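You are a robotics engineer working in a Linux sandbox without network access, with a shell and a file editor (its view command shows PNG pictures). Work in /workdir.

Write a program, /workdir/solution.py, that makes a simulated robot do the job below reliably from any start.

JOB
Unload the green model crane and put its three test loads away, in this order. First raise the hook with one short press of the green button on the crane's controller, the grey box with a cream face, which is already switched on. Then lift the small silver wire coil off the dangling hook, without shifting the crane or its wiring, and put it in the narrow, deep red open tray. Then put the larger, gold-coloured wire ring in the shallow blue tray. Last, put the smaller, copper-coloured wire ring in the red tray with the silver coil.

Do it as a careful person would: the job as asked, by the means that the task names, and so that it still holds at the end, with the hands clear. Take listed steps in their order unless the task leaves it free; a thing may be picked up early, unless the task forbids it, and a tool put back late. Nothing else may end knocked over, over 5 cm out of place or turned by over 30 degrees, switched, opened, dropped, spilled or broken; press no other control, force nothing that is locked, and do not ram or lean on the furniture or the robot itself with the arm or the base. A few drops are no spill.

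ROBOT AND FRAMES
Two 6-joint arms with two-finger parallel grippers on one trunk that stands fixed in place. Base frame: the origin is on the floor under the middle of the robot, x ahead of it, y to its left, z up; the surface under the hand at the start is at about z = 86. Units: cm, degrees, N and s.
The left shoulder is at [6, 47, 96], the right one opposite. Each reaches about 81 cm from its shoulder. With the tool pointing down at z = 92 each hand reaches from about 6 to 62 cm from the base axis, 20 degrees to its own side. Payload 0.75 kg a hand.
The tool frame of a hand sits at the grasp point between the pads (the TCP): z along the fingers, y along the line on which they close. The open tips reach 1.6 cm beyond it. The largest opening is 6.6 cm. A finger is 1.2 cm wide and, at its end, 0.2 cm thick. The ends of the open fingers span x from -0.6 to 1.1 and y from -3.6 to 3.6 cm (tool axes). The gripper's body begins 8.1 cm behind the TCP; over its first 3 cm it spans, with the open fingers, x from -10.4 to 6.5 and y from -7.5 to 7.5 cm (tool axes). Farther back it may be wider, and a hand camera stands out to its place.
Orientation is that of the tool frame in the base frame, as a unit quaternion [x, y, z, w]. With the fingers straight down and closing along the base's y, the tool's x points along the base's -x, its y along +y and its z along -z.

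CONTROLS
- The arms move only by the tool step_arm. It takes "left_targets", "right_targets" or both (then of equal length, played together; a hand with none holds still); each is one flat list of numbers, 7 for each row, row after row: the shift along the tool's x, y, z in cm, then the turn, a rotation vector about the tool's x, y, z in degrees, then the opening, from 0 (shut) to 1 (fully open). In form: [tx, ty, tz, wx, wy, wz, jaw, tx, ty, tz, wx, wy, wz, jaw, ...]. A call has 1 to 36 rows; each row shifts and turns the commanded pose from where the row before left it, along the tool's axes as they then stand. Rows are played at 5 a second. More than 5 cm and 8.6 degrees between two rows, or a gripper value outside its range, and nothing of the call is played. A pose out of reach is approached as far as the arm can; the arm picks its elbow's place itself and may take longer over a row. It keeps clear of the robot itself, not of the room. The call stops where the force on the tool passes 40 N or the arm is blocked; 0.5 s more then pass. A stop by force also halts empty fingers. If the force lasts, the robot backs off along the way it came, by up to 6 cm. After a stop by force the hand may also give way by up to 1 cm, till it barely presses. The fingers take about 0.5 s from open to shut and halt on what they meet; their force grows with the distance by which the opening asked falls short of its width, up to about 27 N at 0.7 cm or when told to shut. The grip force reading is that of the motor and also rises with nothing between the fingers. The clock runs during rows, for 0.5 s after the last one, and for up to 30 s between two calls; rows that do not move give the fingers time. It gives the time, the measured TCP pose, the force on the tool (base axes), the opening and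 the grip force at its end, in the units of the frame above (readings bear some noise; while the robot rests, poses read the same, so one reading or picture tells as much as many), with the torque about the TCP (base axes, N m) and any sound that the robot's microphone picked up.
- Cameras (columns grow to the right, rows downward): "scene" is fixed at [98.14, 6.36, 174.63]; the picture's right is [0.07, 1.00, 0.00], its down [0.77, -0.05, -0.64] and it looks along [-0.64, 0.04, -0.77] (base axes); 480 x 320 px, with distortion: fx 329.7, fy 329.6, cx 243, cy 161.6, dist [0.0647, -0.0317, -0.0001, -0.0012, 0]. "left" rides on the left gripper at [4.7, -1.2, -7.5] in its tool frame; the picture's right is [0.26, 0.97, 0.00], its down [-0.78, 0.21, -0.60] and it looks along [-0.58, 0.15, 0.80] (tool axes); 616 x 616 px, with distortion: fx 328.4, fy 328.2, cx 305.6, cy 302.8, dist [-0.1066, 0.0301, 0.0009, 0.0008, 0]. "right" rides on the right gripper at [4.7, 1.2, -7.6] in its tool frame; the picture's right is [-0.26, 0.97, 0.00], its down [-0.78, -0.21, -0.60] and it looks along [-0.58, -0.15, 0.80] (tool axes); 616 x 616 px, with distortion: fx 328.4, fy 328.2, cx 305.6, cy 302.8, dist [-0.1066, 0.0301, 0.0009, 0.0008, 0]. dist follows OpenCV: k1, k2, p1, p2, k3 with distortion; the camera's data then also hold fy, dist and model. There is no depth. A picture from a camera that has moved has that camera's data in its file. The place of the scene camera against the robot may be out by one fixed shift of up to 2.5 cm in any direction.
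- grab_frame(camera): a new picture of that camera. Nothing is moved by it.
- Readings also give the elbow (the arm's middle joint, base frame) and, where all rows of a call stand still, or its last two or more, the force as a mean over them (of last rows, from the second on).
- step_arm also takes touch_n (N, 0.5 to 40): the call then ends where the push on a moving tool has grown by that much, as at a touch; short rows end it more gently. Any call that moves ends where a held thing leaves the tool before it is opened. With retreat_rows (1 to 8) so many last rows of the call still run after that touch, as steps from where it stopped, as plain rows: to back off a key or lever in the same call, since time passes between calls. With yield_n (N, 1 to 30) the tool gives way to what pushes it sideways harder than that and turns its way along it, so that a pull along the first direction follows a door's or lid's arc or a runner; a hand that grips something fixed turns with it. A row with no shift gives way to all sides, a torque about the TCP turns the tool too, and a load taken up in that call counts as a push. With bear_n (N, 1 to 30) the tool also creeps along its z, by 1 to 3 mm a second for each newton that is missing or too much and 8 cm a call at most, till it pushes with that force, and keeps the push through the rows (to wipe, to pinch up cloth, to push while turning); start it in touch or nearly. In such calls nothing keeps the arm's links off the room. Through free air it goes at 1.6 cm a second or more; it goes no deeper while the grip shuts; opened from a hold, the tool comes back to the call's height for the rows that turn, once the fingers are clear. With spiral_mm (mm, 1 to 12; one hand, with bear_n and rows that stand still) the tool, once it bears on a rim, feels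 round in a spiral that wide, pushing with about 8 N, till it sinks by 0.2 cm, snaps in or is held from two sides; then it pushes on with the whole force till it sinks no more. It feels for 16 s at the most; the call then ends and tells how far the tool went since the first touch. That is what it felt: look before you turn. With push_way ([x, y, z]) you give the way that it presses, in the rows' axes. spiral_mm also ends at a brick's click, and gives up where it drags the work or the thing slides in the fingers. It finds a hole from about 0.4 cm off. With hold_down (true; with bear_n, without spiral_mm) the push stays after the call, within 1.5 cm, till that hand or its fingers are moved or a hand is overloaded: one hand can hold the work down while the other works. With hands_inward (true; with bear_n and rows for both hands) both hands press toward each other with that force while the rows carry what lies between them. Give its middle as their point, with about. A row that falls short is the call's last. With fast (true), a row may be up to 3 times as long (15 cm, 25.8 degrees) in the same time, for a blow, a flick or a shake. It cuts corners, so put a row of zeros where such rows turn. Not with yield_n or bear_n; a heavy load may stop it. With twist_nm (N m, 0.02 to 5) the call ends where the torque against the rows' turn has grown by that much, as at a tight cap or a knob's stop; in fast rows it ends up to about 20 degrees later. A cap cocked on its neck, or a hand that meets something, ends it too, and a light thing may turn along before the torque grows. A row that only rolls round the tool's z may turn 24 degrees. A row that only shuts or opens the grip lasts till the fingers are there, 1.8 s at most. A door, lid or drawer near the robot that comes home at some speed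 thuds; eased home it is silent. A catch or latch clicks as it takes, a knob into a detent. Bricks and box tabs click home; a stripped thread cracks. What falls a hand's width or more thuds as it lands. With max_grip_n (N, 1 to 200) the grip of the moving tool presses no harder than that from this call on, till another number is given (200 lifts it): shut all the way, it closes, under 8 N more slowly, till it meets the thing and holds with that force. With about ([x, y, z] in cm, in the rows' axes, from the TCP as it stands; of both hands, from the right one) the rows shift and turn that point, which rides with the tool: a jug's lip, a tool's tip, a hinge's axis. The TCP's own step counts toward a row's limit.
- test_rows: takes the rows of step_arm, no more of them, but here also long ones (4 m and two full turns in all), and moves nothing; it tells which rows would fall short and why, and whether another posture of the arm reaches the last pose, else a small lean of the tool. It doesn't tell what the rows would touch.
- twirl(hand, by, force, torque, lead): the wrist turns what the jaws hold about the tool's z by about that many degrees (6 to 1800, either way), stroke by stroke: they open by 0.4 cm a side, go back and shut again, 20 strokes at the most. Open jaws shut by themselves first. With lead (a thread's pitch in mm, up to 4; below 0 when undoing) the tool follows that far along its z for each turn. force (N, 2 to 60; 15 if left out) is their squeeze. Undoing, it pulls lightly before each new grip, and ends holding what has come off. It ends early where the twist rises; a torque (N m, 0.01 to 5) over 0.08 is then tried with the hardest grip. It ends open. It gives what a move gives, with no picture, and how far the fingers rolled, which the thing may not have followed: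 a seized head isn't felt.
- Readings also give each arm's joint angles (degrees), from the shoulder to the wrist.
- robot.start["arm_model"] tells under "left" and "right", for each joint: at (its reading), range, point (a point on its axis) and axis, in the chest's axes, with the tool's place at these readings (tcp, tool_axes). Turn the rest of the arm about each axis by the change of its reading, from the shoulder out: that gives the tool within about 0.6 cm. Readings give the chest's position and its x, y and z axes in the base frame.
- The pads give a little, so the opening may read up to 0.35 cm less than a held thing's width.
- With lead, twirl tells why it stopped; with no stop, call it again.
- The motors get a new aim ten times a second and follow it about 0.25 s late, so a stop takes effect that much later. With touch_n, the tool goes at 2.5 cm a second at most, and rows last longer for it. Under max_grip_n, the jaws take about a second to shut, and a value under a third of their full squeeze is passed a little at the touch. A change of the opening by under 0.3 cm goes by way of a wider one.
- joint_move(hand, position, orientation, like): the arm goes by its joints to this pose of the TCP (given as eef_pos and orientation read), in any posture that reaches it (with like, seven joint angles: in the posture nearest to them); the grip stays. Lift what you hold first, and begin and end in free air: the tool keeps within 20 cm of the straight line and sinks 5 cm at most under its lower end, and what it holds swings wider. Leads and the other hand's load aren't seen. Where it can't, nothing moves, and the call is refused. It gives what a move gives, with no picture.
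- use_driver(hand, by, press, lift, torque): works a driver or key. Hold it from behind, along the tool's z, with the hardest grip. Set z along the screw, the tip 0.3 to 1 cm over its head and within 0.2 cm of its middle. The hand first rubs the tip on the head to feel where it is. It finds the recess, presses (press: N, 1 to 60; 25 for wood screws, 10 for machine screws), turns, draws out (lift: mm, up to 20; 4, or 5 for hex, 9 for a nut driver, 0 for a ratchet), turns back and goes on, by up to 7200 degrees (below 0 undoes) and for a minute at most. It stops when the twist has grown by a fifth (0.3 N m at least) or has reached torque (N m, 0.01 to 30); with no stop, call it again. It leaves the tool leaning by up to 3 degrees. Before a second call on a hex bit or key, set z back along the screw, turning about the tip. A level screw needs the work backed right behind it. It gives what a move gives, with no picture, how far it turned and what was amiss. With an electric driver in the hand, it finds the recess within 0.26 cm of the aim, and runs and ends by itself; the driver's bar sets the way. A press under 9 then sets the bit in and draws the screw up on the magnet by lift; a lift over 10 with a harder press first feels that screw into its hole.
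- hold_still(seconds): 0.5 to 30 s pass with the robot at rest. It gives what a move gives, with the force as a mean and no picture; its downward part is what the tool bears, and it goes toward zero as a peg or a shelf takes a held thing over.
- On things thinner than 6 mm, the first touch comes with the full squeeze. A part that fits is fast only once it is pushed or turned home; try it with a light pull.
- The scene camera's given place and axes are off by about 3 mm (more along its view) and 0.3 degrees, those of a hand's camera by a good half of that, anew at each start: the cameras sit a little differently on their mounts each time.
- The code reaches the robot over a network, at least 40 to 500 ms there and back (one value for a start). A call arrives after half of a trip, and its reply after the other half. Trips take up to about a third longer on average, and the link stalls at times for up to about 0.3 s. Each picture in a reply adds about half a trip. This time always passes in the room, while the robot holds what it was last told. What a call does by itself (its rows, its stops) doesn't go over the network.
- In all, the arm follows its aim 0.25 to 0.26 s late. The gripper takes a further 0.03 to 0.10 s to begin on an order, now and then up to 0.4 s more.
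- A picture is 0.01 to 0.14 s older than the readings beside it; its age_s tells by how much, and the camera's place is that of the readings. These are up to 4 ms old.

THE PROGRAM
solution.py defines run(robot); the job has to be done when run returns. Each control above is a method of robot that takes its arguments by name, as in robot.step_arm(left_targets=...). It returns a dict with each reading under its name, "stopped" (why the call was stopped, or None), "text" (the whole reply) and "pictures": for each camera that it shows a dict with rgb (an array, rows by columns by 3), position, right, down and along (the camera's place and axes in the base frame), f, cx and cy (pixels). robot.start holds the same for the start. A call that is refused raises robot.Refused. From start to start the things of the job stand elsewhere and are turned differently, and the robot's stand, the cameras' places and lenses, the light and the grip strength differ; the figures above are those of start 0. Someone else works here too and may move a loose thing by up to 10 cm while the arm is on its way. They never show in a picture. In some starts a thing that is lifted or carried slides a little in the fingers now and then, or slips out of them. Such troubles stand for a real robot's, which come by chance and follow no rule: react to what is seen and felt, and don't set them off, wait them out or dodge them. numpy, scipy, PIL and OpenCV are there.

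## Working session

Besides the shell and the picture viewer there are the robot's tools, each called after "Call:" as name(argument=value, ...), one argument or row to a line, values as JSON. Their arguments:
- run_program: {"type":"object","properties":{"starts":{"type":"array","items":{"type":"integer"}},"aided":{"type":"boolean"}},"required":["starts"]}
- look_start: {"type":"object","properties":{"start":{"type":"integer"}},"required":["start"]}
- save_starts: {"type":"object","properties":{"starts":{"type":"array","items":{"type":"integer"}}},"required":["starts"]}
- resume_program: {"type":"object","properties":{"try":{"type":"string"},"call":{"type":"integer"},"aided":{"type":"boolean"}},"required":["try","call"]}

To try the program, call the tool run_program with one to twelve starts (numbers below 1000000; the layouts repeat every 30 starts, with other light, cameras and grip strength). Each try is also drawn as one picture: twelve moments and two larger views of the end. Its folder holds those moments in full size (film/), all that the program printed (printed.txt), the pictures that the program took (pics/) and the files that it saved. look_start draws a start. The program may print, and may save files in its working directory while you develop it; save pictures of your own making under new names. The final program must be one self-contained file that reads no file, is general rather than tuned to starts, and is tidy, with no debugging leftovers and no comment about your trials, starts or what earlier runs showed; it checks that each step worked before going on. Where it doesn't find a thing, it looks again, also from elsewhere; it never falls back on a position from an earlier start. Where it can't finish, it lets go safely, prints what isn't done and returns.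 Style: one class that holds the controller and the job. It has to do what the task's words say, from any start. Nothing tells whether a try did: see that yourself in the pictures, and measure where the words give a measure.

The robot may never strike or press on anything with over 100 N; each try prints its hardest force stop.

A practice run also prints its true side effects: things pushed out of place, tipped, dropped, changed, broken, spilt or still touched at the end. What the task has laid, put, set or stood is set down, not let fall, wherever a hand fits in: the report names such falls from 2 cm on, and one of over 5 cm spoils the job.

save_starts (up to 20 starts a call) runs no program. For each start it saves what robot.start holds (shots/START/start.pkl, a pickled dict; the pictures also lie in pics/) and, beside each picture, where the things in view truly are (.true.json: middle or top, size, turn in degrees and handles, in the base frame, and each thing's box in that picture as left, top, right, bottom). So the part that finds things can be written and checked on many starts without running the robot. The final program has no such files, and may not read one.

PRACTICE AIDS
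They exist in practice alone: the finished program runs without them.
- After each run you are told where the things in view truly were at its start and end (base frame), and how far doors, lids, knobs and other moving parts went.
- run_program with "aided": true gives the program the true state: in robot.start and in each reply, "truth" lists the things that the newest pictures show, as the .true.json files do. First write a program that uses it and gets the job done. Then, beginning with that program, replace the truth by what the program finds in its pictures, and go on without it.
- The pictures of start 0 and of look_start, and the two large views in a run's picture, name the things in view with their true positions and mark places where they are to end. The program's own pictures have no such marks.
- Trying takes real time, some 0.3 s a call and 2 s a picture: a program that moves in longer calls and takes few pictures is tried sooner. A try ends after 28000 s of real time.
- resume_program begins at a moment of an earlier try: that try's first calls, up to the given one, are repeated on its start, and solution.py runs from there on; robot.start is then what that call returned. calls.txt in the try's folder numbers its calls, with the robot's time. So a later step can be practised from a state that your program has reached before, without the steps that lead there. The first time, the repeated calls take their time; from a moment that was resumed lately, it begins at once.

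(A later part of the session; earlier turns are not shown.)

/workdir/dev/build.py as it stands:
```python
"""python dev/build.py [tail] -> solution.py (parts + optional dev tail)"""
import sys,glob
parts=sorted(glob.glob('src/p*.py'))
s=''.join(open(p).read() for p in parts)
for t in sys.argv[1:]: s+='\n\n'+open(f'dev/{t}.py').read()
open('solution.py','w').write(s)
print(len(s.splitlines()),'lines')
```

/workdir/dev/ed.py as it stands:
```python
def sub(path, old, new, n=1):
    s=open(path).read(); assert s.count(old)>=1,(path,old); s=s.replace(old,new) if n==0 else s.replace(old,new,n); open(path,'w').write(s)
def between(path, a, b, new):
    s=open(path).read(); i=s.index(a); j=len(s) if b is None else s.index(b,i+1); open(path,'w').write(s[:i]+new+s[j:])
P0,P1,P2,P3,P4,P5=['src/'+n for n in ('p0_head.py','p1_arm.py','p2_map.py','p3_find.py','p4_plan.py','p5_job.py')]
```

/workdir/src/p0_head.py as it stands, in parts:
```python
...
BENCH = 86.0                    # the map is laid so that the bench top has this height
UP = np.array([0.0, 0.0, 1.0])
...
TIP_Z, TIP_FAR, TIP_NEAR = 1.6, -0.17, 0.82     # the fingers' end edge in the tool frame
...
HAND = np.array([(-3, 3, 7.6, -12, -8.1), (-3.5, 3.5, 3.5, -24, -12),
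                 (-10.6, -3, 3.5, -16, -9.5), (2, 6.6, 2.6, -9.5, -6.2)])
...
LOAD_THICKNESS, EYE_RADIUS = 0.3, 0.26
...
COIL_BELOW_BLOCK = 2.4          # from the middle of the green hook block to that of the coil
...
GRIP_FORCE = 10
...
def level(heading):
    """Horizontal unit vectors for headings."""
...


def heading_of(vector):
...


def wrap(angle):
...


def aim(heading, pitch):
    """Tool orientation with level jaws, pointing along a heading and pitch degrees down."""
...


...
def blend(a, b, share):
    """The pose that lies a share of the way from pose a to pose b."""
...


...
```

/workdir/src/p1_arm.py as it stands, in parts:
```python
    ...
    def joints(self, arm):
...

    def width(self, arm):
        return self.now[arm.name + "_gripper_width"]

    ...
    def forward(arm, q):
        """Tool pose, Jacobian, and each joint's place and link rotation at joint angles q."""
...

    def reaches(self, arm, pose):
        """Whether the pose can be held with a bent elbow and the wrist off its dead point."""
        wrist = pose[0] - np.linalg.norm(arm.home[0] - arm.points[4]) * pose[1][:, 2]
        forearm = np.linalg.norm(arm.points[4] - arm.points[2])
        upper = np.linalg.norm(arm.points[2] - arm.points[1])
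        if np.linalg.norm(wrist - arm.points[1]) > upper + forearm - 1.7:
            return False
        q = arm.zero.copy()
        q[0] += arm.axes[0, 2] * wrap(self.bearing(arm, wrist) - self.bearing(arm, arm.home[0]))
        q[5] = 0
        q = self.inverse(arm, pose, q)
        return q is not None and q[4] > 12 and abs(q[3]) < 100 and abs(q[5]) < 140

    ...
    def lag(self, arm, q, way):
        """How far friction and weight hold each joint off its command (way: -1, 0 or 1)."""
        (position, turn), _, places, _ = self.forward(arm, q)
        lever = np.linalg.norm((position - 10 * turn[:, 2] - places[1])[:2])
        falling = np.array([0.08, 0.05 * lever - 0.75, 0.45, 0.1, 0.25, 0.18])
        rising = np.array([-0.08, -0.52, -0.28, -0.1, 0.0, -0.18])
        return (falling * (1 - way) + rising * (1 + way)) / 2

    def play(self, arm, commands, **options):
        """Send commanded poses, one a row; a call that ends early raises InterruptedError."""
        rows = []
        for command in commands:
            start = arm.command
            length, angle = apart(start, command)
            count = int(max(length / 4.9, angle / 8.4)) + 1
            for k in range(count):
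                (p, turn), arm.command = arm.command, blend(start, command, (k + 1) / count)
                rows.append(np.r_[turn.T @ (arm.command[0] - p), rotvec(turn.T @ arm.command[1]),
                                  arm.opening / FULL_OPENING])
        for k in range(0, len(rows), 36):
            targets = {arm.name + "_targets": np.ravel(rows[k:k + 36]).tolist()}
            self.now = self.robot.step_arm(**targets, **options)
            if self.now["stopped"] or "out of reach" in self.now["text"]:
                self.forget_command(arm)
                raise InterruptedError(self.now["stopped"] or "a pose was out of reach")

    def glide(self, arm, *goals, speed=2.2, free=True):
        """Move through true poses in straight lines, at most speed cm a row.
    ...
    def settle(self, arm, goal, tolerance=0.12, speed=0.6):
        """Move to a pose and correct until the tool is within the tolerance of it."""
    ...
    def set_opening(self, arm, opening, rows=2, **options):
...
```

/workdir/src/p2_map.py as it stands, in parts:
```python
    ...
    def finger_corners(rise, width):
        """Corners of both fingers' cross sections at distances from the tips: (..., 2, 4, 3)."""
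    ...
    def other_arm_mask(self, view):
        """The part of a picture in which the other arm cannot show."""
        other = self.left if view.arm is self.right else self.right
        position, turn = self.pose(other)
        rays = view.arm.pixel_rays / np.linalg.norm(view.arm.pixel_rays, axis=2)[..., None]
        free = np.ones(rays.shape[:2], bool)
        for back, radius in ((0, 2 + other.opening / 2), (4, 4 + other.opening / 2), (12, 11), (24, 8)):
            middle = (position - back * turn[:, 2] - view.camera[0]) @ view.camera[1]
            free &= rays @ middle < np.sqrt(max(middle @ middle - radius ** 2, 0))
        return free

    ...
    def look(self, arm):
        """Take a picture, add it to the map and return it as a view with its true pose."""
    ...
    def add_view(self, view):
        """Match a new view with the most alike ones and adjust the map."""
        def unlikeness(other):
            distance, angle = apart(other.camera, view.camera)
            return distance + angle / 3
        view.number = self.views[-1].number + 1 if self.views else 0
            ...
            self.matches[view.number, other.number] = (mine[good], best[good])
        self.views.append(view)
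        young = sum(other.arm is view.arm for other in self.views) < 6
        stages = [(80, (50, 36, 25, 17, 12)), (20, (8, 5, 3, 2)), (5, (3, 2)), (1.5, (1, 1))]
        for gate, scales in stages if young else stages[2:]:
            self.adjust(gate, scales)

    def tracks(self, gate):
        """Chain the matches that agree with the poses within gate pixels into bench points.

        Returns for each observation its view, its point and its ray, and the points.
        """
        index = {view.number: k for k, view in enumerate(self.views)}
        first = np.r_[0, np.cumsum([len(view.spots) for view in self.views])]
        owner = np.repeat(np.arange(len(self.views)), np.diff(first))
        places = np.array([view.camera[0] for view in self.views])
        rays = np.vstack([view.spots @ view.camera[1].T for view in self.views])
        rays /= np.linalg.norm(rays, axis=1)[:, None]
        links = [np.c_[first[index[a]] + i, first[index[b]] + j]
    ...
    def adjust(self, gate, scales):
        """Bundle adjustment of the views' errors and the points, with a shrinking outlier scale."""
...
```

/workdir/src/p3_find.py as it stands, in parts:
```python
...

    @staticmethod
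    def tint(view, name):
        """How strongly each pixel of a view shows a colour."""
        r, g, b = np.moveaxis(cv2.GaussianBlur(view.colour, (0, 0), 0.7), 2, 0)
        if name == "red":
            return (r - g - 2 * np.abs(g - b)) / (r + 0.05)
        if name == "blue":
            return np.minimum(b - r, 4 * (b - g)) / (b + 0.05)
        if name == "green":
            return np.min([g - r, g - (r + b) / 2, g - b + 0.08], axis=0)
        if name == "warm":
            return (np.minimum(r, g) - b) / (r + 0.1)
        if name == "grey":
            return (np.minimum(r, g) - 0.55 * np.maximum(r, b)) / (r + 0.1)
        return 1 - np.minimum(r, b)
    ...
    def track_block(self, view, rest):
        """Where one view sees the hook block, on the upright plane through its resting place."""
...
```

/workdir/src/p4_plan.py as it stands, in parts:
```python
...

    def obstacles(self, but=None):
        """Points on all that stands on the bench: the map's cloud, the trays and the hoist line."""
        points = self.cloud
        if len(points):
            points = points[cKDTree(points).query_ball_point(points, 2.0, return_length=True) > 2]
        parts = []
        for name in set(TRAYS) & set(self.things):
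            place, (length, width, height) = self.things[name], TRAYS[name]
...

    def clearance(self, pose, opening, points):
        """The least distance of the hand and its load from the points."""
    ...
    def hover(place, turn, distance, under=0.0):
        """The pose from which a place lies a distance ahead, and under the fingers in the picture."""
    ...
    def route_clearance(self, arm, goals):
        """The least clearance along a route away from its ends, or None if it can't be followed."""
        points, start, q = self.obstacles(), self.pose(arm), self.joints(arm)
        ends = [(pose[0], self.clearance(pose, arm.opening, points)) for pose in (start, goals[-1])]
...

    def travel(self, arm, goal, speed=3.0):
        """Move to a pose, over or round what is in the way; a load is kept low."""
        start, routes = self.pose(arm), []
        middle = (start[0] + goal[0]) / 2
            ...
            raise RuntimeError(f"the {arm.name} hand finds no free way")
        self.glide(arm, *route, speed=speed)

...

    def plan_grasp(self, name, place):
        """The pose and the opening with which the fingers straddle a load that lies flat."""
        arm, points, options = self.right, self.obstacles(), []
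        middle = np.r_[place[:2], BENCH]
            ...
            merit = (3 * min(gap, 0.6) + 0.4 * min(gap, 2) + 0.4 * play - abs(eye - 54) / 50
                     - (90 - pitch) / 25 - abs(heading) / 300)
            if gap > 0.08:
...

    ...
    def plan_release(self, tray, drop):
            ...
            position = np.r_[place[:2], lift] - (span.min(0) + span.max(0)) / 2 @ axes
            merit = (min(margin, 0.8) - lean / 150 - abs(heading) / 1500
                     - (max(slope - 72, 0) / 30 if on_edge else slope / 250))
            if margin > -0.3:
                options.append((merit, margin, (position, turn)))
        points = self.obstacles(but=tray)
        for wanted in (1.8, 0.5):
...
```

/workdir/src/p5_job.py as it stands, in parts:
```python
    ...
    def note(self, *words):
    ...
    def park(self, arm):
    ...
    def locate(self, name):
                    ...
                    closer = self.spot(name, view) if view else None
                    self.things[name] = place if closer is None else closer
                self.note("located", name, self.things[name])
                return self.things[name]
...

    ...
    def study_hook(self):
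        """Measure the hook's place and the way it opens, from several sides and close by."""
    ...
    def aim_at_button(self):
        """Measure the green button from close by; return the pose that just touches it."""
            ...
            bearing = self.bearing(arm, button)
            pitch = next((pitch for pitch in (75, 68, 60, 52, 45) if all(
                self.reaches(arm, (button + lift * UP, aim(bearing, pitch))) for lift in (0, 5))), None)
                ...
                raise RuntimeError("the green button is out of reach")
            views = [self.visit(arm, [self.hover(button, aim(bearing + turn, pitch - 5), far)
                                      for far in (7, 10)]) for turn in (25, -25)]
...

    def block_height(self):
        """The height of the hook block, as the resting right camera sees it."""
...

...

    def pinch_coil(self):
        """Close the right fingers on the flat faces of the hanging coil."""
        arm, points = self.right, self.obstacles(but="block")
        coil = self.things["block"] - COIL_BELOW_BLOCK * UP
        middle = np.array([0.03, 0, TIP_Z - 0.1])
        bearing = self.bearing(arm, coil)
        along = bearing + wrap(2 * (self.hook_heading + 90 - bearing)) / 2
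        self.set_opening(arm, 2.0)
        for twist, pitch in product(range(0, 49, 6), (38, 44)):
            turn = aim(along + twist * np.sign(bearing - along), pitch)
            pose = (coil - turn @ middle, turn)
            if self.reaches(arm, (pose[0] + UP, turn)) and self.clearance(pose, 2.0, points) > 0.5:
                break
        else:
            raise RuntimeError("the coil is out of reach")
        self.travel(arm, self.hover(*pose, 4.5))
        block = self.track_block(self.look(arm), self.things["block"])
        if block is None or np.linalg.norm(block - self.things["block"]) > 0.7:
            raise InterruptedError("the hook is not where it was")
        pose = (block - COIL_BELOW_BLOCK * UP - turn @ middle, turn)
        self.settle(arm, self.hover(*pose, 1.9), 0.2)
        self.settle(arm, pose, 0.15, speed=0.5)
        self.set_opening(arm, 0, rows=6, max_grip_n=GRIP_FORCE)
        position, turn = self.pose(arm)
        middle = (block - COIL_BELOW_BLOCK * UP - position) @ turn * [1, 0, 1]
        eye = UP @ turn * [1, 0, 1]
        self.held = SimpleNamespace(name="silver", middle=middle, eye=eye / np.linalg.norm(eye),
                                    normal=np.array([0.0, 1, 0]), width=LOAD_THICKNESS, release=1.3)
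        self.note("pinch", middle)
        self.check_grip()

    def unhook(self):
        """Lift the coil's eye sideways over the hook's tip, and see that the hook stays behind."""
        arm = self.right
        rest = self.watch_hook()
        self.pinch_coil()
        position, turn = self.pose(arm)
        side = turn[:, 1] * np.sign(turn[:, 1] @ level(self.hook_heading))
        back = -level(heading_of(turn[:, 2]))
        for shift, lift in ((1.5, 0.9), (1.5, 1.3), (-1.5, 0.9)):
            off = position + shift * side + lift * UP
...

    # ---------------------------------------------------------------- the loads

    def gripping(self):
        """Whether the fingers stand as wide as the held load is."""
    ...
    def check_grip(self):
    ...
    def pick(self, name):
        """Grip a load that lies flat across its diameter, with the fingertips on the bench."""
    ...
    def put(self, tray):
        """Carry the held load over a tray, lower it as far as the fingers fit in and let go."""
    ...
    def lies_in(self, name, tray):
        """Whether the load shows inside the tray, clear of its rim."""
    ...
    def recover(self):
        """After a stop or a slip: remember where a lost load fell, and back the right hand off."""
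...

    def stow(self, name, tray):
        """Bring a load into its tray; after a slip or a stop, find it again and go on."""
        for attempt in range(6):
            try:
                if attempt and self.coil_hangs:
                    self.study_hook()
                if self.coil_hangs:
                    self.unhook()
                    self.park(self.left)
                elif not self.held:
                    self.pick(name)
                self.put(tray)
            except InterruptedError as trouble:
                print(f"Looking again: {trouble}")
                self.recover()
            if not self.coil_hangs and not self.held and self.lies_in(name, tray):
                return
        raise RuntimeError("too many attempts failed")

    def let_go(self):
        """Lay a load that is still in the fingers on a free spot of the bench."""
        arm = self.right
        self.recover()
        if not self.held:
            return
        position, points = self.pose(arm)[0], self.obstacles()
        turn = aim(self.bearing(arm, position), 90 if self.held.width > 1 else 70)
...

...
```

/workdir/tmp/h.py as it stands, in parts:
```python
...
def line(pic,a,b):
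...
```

```bash
cd /workdir; cat > tmp/e1.py <<'EOF'
exec(open('dev/ed.py').read())
# ---- reach
between(P1,'    def reaches(self, arm, pose):','        q = arm.zero.copy()','''    @staticmethod
    def wrist(arm, pose):
        return pose[0] - np.linalg.norm(arm.home[0] - arm.points[4]) * pose[1][:, 2]

    def stretch(self, arm, pose):
        """How far a pose lies in the last 5 cm of the reach, where forces read far too high."""
        reach = np.linalg.norm(arm.points[[2, 4]] - arm.points[[1, 2]], axis=1).sum()
        return max(np.linalg.norm(self.wrist(arm, pose) - arm.points[1]) - reach + 5, 0)

    def reaches(self, arm, pose):
        """Whether the pose can be held with a bent elbow and the wrist off its dead point."""
        if self.stretch(arm, pose) > 3.3:
            return False
''')
sub(P1,'wrap(self.bearing(arm, wrist) - self.bearing(arm, arm.home[0]))','wrap(self.bearing(arm, self.wrist(arm, pose))\n                                      - self.bearing(arm, arm.home[0]))')
between(P1,'        falling = np.array(','    def play(','''        sag = np.array([0, 0.025 * lever - 0.635, 0.085, 0, 0.125, 0])
        return sag - way * np.array([0.08, 0.6 + 0.01 * lever, 0.365, 0.1, 0.125, 0.18])

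''')
sub(P1,'''    def width(self, arm):''','''    def other(self, arm):
        return self.left if arm is self.right else self.right

    def width(self, arm):''')
sub(P2,'other = self.left if view.arm is self.right else self.right','other = self.other(view.arm)')
# ---- things follow the map
sub(P2,'''        self.views.append(view)
        young =''','''        earlier = [(other, other.camera) for other in self.views]
        self.views.append(view)
        young =''')
sub(P2,'''            self.adjust(gate, scales)

    def tracks''','''            self.adjust(gate, scales)
        self.carry_things(earlier)

    def carry_things(self, earlier):
        """Shift the things found so far as an adjustment has shifted the views nearest to them."""
        for name, place in self.things.items():
            point = place if name == "block" else np.r_[place[:2], BENCH]
            nearest = sorted(earlier, key=lambda item: np.linalg.norm(item[1][0] - point))[:4]
            point = np.mean([view.camera[0] + view.camera[1] @ turn.T @ (point - position)
                             for view, (position, turn) in nearest], axis=0)
            self.things[name] = point if name == "block" else np.r_[point[:2], place[2]]

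    def tracks''')
# ---- obstacles
sub(P4,'''    def obstacles(self, but=None):
        """Points on all that stands on the bench: the map's cloud, the trays and the hoist line."""
''','''    def arm_points(self, arm):
        """Points round an arm's fingers, hand and forearm."""
        position, turn = self.pose(arm)
        parts = [self.finger_corners(np.arange(9), arm.opening).reshape(-1, 3)]
        parts += [np.mgrid[x0:x1:6j, -half:half:8j, z0:z1:6j].reshape(3, -1).T
                  for x0, x1, half, z0, z1 in HAND + [-1, 1, 1, -1, 1]]
        elbow, wrist = self.forward(arm, self.joints(arm))[2][[2, 4]]
        forearm = np.linspace(wrist, elbow, 12)[:, None] + 5 * np.vstack([np.eye(3), -np.eye(3)])
        return np.vstack([position + np.vstack(parts) @ turn.T, forearm.reshape(-1, 3)])

    def obstacles(self, arm, but=None):
        """Points on what is in an arm's way: the map's cloud, trays, hoist line and other arm."""
''')
sub(P4,'        parts = []\n        for name in set','        parts = [self.arm_points(self.other(arm))]\n        for name in set')
sub(P4,'self.obstacles(), self.pose(arm)','self.obstacles(arm), self.pose(arm)')
between(P4,'    def travel(self','        start, routes =','''    def route(self, arm, goal):
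        """The poses that lead to a goal, over or round what is in the way; a load is kept low."""
''')
between(P4,'        self.glide(arm, *route, speed=speed)','    def plan_grasp','''        return route

    def travel(self, arm, goal, speed=3.0):
        """Move to a pose through free air; after a stop that left the grip whole, go on slowly."""
        try:
            self.glide(arm, *self.route(arm, goal), speed=speed)
        except InterruptedError as trouble:
            if self.held and not self.gripping():
                raise
            print(f"Going on slowly: {trouble}")
            self.set_opening(arm, arm.opening)
            self.glide(arm, *self.route(arm, goal), speed=1.0)

    def visit(self, arm, poses):
        """Look from the first of the poses that is within reach and clear; None if there is none."""
        points = self.obstacles(arm)
        for pose in sorted(poses, key=lambda pose: max(self.stretch(arm, pose), 1)):
            if self.clearance(pose, arm.opening, points) > 2 and self.reaches(arm, pose):
                self.travel(arm, pose)
                return self.look(arm)
        return None

''')
sub(P4,'self.right, self.obstacles(), []','self.right, self.obstacles(self.right), []')
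sub(P4,'- (90 - pitch) / 25 - abs(heading) / 300)','- (90 - pitch) / 25 - abs(heading) / 300 - self.stretch(arm, (position, turn)) / 4)')
sub(P4,'merit = (min(margin, 0.8) - lean / 150 - abs(heading) / 1500\n','merit = (min(margin, 0.8) - lean / 150 - abs(heading) / 1500\n                     - self.stretch(arm, (position, turn)) / 25\n')
sub(P4,'self.obstacles(but=tray)','self.obstacles(arm, but=tray)')
# ---- job
sub(P5,'''                    self.things[name] = place if closer is None else closer
''','''                    if closer is not None:
                        self.things[name] = closer
''')
between(P5,'            pitch = next((pitch for pitch in (75','            views = [self.visit','''            pitches = [pitch for pitch in (75, 68, 60, 52, 45) if all(
                self.reaches(arm, (button + lift * UP, aim(bearing, pitch))) for lift in (0, 5))]
            if not pitches:
                raise RuntimeError("the green button is out of reach")
            pitch = min(pitches, key=lambda p: max(self.stretch(arm, (button, aim(bearing, p))), 1))
''')
between(P5,'    def block_height','    def pinch_coil','''    def block_shift(self, arm):
        """How far from its resting place an arm's camera sees the hook block, or None."""
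        for _ in range(3):
            view = self.look(arm)
            block = self.track_block(view, self.things["block"])
            if block is not None:
                return block - self.things["block"]
        return None

    def raise_hook(self):
        """Press the green button once; only a press that moved nothing is repeated, deeper."""
        arm = self.left
        self.study_hook()
        for overshoot in (1.5, 2.0, 2.5):
            position, turn = self.aim_at_button()
            self.settle(arm, (position + 1.6 * UP, turn), 0.2)
            self.glide(arm, (position + 0.7 * UP, turn), speed=0.4, free=False)
            start, lean = arm.command
            pressed = (start + position - self.pose(arm)[0] - overshoot * UP, lean)
            released = (pressed[0] + 4.5 * UP, lean)
            try:
                self.play(arm, [blend(arm.command, pressed, 0.5)] + [pressed] * 4 + [released] * 4)
            except InterruptedError as trouble:
                print(f"The press was cut short: {trouble}")
            self.glide(arm, (position + 5 * UP, turn))
            height, shift = self.things["block"][2], self.block_shift(self.right)
            self.note("rise", shift)
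            if shift is None:
                self.study_hook()
            else:
                self.things["block"][2] += shift[2]
            if self.things["block"][2] > height + 0.3:
                return
        raise RuntimeError("the hook does not rise")

    def watch_hook(self):
        """Park the left camera where it sees the hook block; return the shift it sees, or None."""
        arm = self.left
        self.set_opening(arm, 5)
        for turn in (22, 8, 34, -8):
            block = self.things["block"]
            view = self.visit(arm, [self.hover(block - UP, aim(self.bearing(arm, block) + turn, pitch), far)
                                    for far in (13, 17, 21, 26) for pitch in (42, 30)])
            seen = self.track_block(view, self.things["block"]) if view else None
            if seen is not None:
                return seen - self.things["block"]
        return None

''')
between(P5,'    def pinch_coil','    # ---------------------------------------------------------------- the loads','''    def pinch_coil(self):
        """Close the right fingers on the flat faces of the hanging coil."""
        arm, points = self.right, self.obstacles(self.right, but="block")
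        coil = self.things["block"] - COIL_BELOW_BLOCK * UP
        middle = np.array([0.03, 0, TIP_Z - 0.1])
        bearing = self.bearing(arm, coil)
        along = bearing + wrap(2 * (self.hook_heading + 90 - bearing)) / 2
        self.set_opening(arm, 2.0)
        for twist, pitch in product(range(0, 49, 6), (38, 44)):
            turn = aim(along + twist * np.sign(bearing - along), pitch)
            pose = (coil - turn @ middle, turn)
            if self.reaches(arm, (pose[0] + UP, turn)) and self.clearance(pose, 2.0, points) > 0.5:
                break
        else:
            raise RuntimeError("the coil is out of reach")
        for distance in (4.5, 6.5):
            self.travel(arm, self.hover(*pose, distance))
            shift = self.block_shift(arm)
            if shift is not None:
                break
        if shift is None or np.linalg.norm(shift) > 0.7:
            raise InterruptedError("the hook is not where it was")
        coil = self.things["block"] + shift - COIL_BELOW_BLOCK * UP
        pose = (coil - turn @ middle, turn)
        self.settle(arm, self.hover(*pose, 1.9), 0.2)
        self.settle(arm, pose, 0.15, speed=0.5)
        self.set_opening(arm, 0, rows=6, max_grip_n=GRIP_FORCE)
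        position, turn = self.pose(arm)
        middle, eye = (coil - position) @ turn * [1, 0, 1], UP @ turn * [1, 0, 1]
        self.held = SimpleNamespace(name="silver", middle=middle, eye=eye / np.linalg.norm(eye),
                                    normal=np.array([0.0, 1, 0]), width=LOAD_THICKNESS, release=1.3)
        self.note("pinch", middle)
        self.check_grip()

    def unhook(self):
        """Lift the coil's eye sideways over the hook's tip, and see that the hook stays behind.

        The left camera shows that after a short way; the right one only from farther back.
        """
        arm, rest = self.right, self.watch_hook()
        watcher, distance, rest = (arm, 5, 0) if rest is None else (self.left, 1.2, rest)
        self.pinch_coil()
        position, turn = self.pose(arm)
        side = turn[:, 1] * np.sign(turn[:, 1] @ level(self.hook_heading))
        back = -level(heading_of(turn[:, 2]))
        for aside, lift in ((1.5, 0.9), (1.5, 1.3), (-1.5, 0.9)):
            off = position + aside * side + lift * UP
            self.glide(arm, (off, turn), speed=0.15, free=False)
            self.glide(arm, (off + distance * back, turn), speed=0.3)
            self.check_grip()
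            shift = self.block_shift(watcher)
            self.note("unhook", watcher.name, None if shift is None else shift - rest)
            if shift is not None and np.linalg.norm((shift - rest)[:2]) < 0.5:
                self.coil_hangs = False
                self.glide(arm, (off + 5 * back, turn), speed=1.0)
                return
            self.glide(arm, (off, turn), (position, turn), speed=0.3)
        raise RuntimeError("the coil does not come off the hook")

''')
sub(P5,'self.pose(arm)[0], self.obstacles()','self.pose(arm)[0], self.obstacles(arm)')
between(P5,'    def stow(self','    def let_go','''    def stow(self, name, tray):
        """Bring a load into its tray; after a slip or a stop, find it again and go on."""
        for attempt in range(8):
            try:
                if attempt and self.coil_hangs:
                    self.park(self.left)
                    self.study_hook()
                if self.coil_hangs:
                    self.unhook()
                    self.park(self.left)
                elif not self.held:
                    if attempt and self.lies_in(name, tray):
                        return
                    self.pick(name)
                self.put(tray)
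                if self.lies_in(name, tray):
                    return
            except InterruptedError as trouble:
                print(f"Looking again: {trouble}")
                self.recover()
        raise RuntimeError("too many attempts failed")

''')
EOF
python tmp/e1.py && python dev/build.py rec ex8 && python -c "import solution" && grep -h "hook" runs/01[234]*/notes.txt | grep -v "unhook\|PRINT" | head -30
```

```text
1450 lines
57 15 hook [61.46 -5.33 93.81] 154.75074917082196 [np.float64(0.0292460780887081), np.float64(0.5290677556602305)]
59 15 hook [ 57.24 -10.2   93.79] 153.8387491045724 [np.float64(0.03295463364579453), np.float64(0.43983456700495766)]
63 15 hook [ 62.08 -10.9   93.81] 152.3214906020138 [np.float64(0.3220795659371071), np.float64(0.597329496266246)]
69 15 hook [62.17 -4.13 93.75] 155.16 [np.float64(0.0007739139777271989), np.float64(0.4881088677195811)]
61 15 hook [62.08 -4.94 93.77] 154.2 [np.float64(0.0001334957658853797), np.float64(0.4272782478465236)]
63 15 hook [57.2  -5.44 93.82] 152.99 [np.float64(2.012718206707148e-05), np.float64(0.3651064812659716)]
55 15 hook [62.43 -9.99 93.79] 153.85 [np.float64(0.05008847818901627), np.float64(0.5008991401322841)]
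69 15 hook [57.48  0.53 93.79] 151.81 [np.float64(0.11450311575830836), np.float64(0.3761028907037838)]
  File "solution.py", line 1121, in raise_hook
56 15 hook [62.32 -5.45 93.79] 155.03 [np.float64(0.04751119150806454), np.float64(0.5911130109073944)]
71 15 hook [57.    0.07 93.77] 153.35 [np.float64(-0.012308166355086499), np.float64(0.5709045893006792)]
54 15 hook [62.31 -4.88 93.83] 153.99 [np.float64(0.024303166858229298), np.float64(0.4305175600473219)]
69 15 hook [57.17 -0.83 93.85] 152.17 [np.float64(0.07882672743971651), np.float64(0.41398134390071206)]
63 15 hook [ 62.48 -10.55  93.76] 153.63 [np.float64(0.048268349634447975), np.float64(0.5647147197065491)]
58 15 hook [ 62.43 -14.75  93.78] 153.81 [np.float64(0.3865543345534909), np.float64(0.6237242677658429)]
    rest = self.watch_hook()
  File "solution.py", line 1149, in watch_hook
    raise RuntimeError("the left camera cannot see the hook")
RuntimeError: the left camera cannot see the hook
60 15 hook [62.14 -5.45 93.73] 154.45 [np.float64(0.09257843769075852), np.float64(0.6372141446042473)]
54 15 hook [62.1  -5.01 93.73] 154.89 [np.float64(0.019169123528707067), np.float64(0.5269843499991048)]
62 15 hook [57.3  -6.12 93.8 ] 151.86 [np.float64(0.042087197817711836), np.float64(0.3379271560299076)]
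65 15 hook [61.78 -4.91 93.85] 153.4 [np.float64(0.02249130765238055), np.float64(0.41705168615378946)]
57 15 hook [ 62.29 -10.29  93.8 ] 154.07 [np.float64(0.3859988263636555), np.float64(0.555573463517964)]
61 15 hook [ 62.24 -10.24  93.78] 152.87 [np.float64(0.02978867319722291), np.float64(0.5282413607155338)]
71 15 hook [ 57.53 -12.25  93.74] 153.65 [np.float64(0.07802677859768196), np.float64(0.591583683123257)]
160 29 hook [ 57.09 -12.35  94.96] 155.95 [np.float64(0.20193394952066424), np.float64(0.6355014501424794)]
    rest = self.watch_hook()
  File "solution.py", line 1149, in watch_hook
    raise RuntimeError("the left camera cannot see the hook")
```

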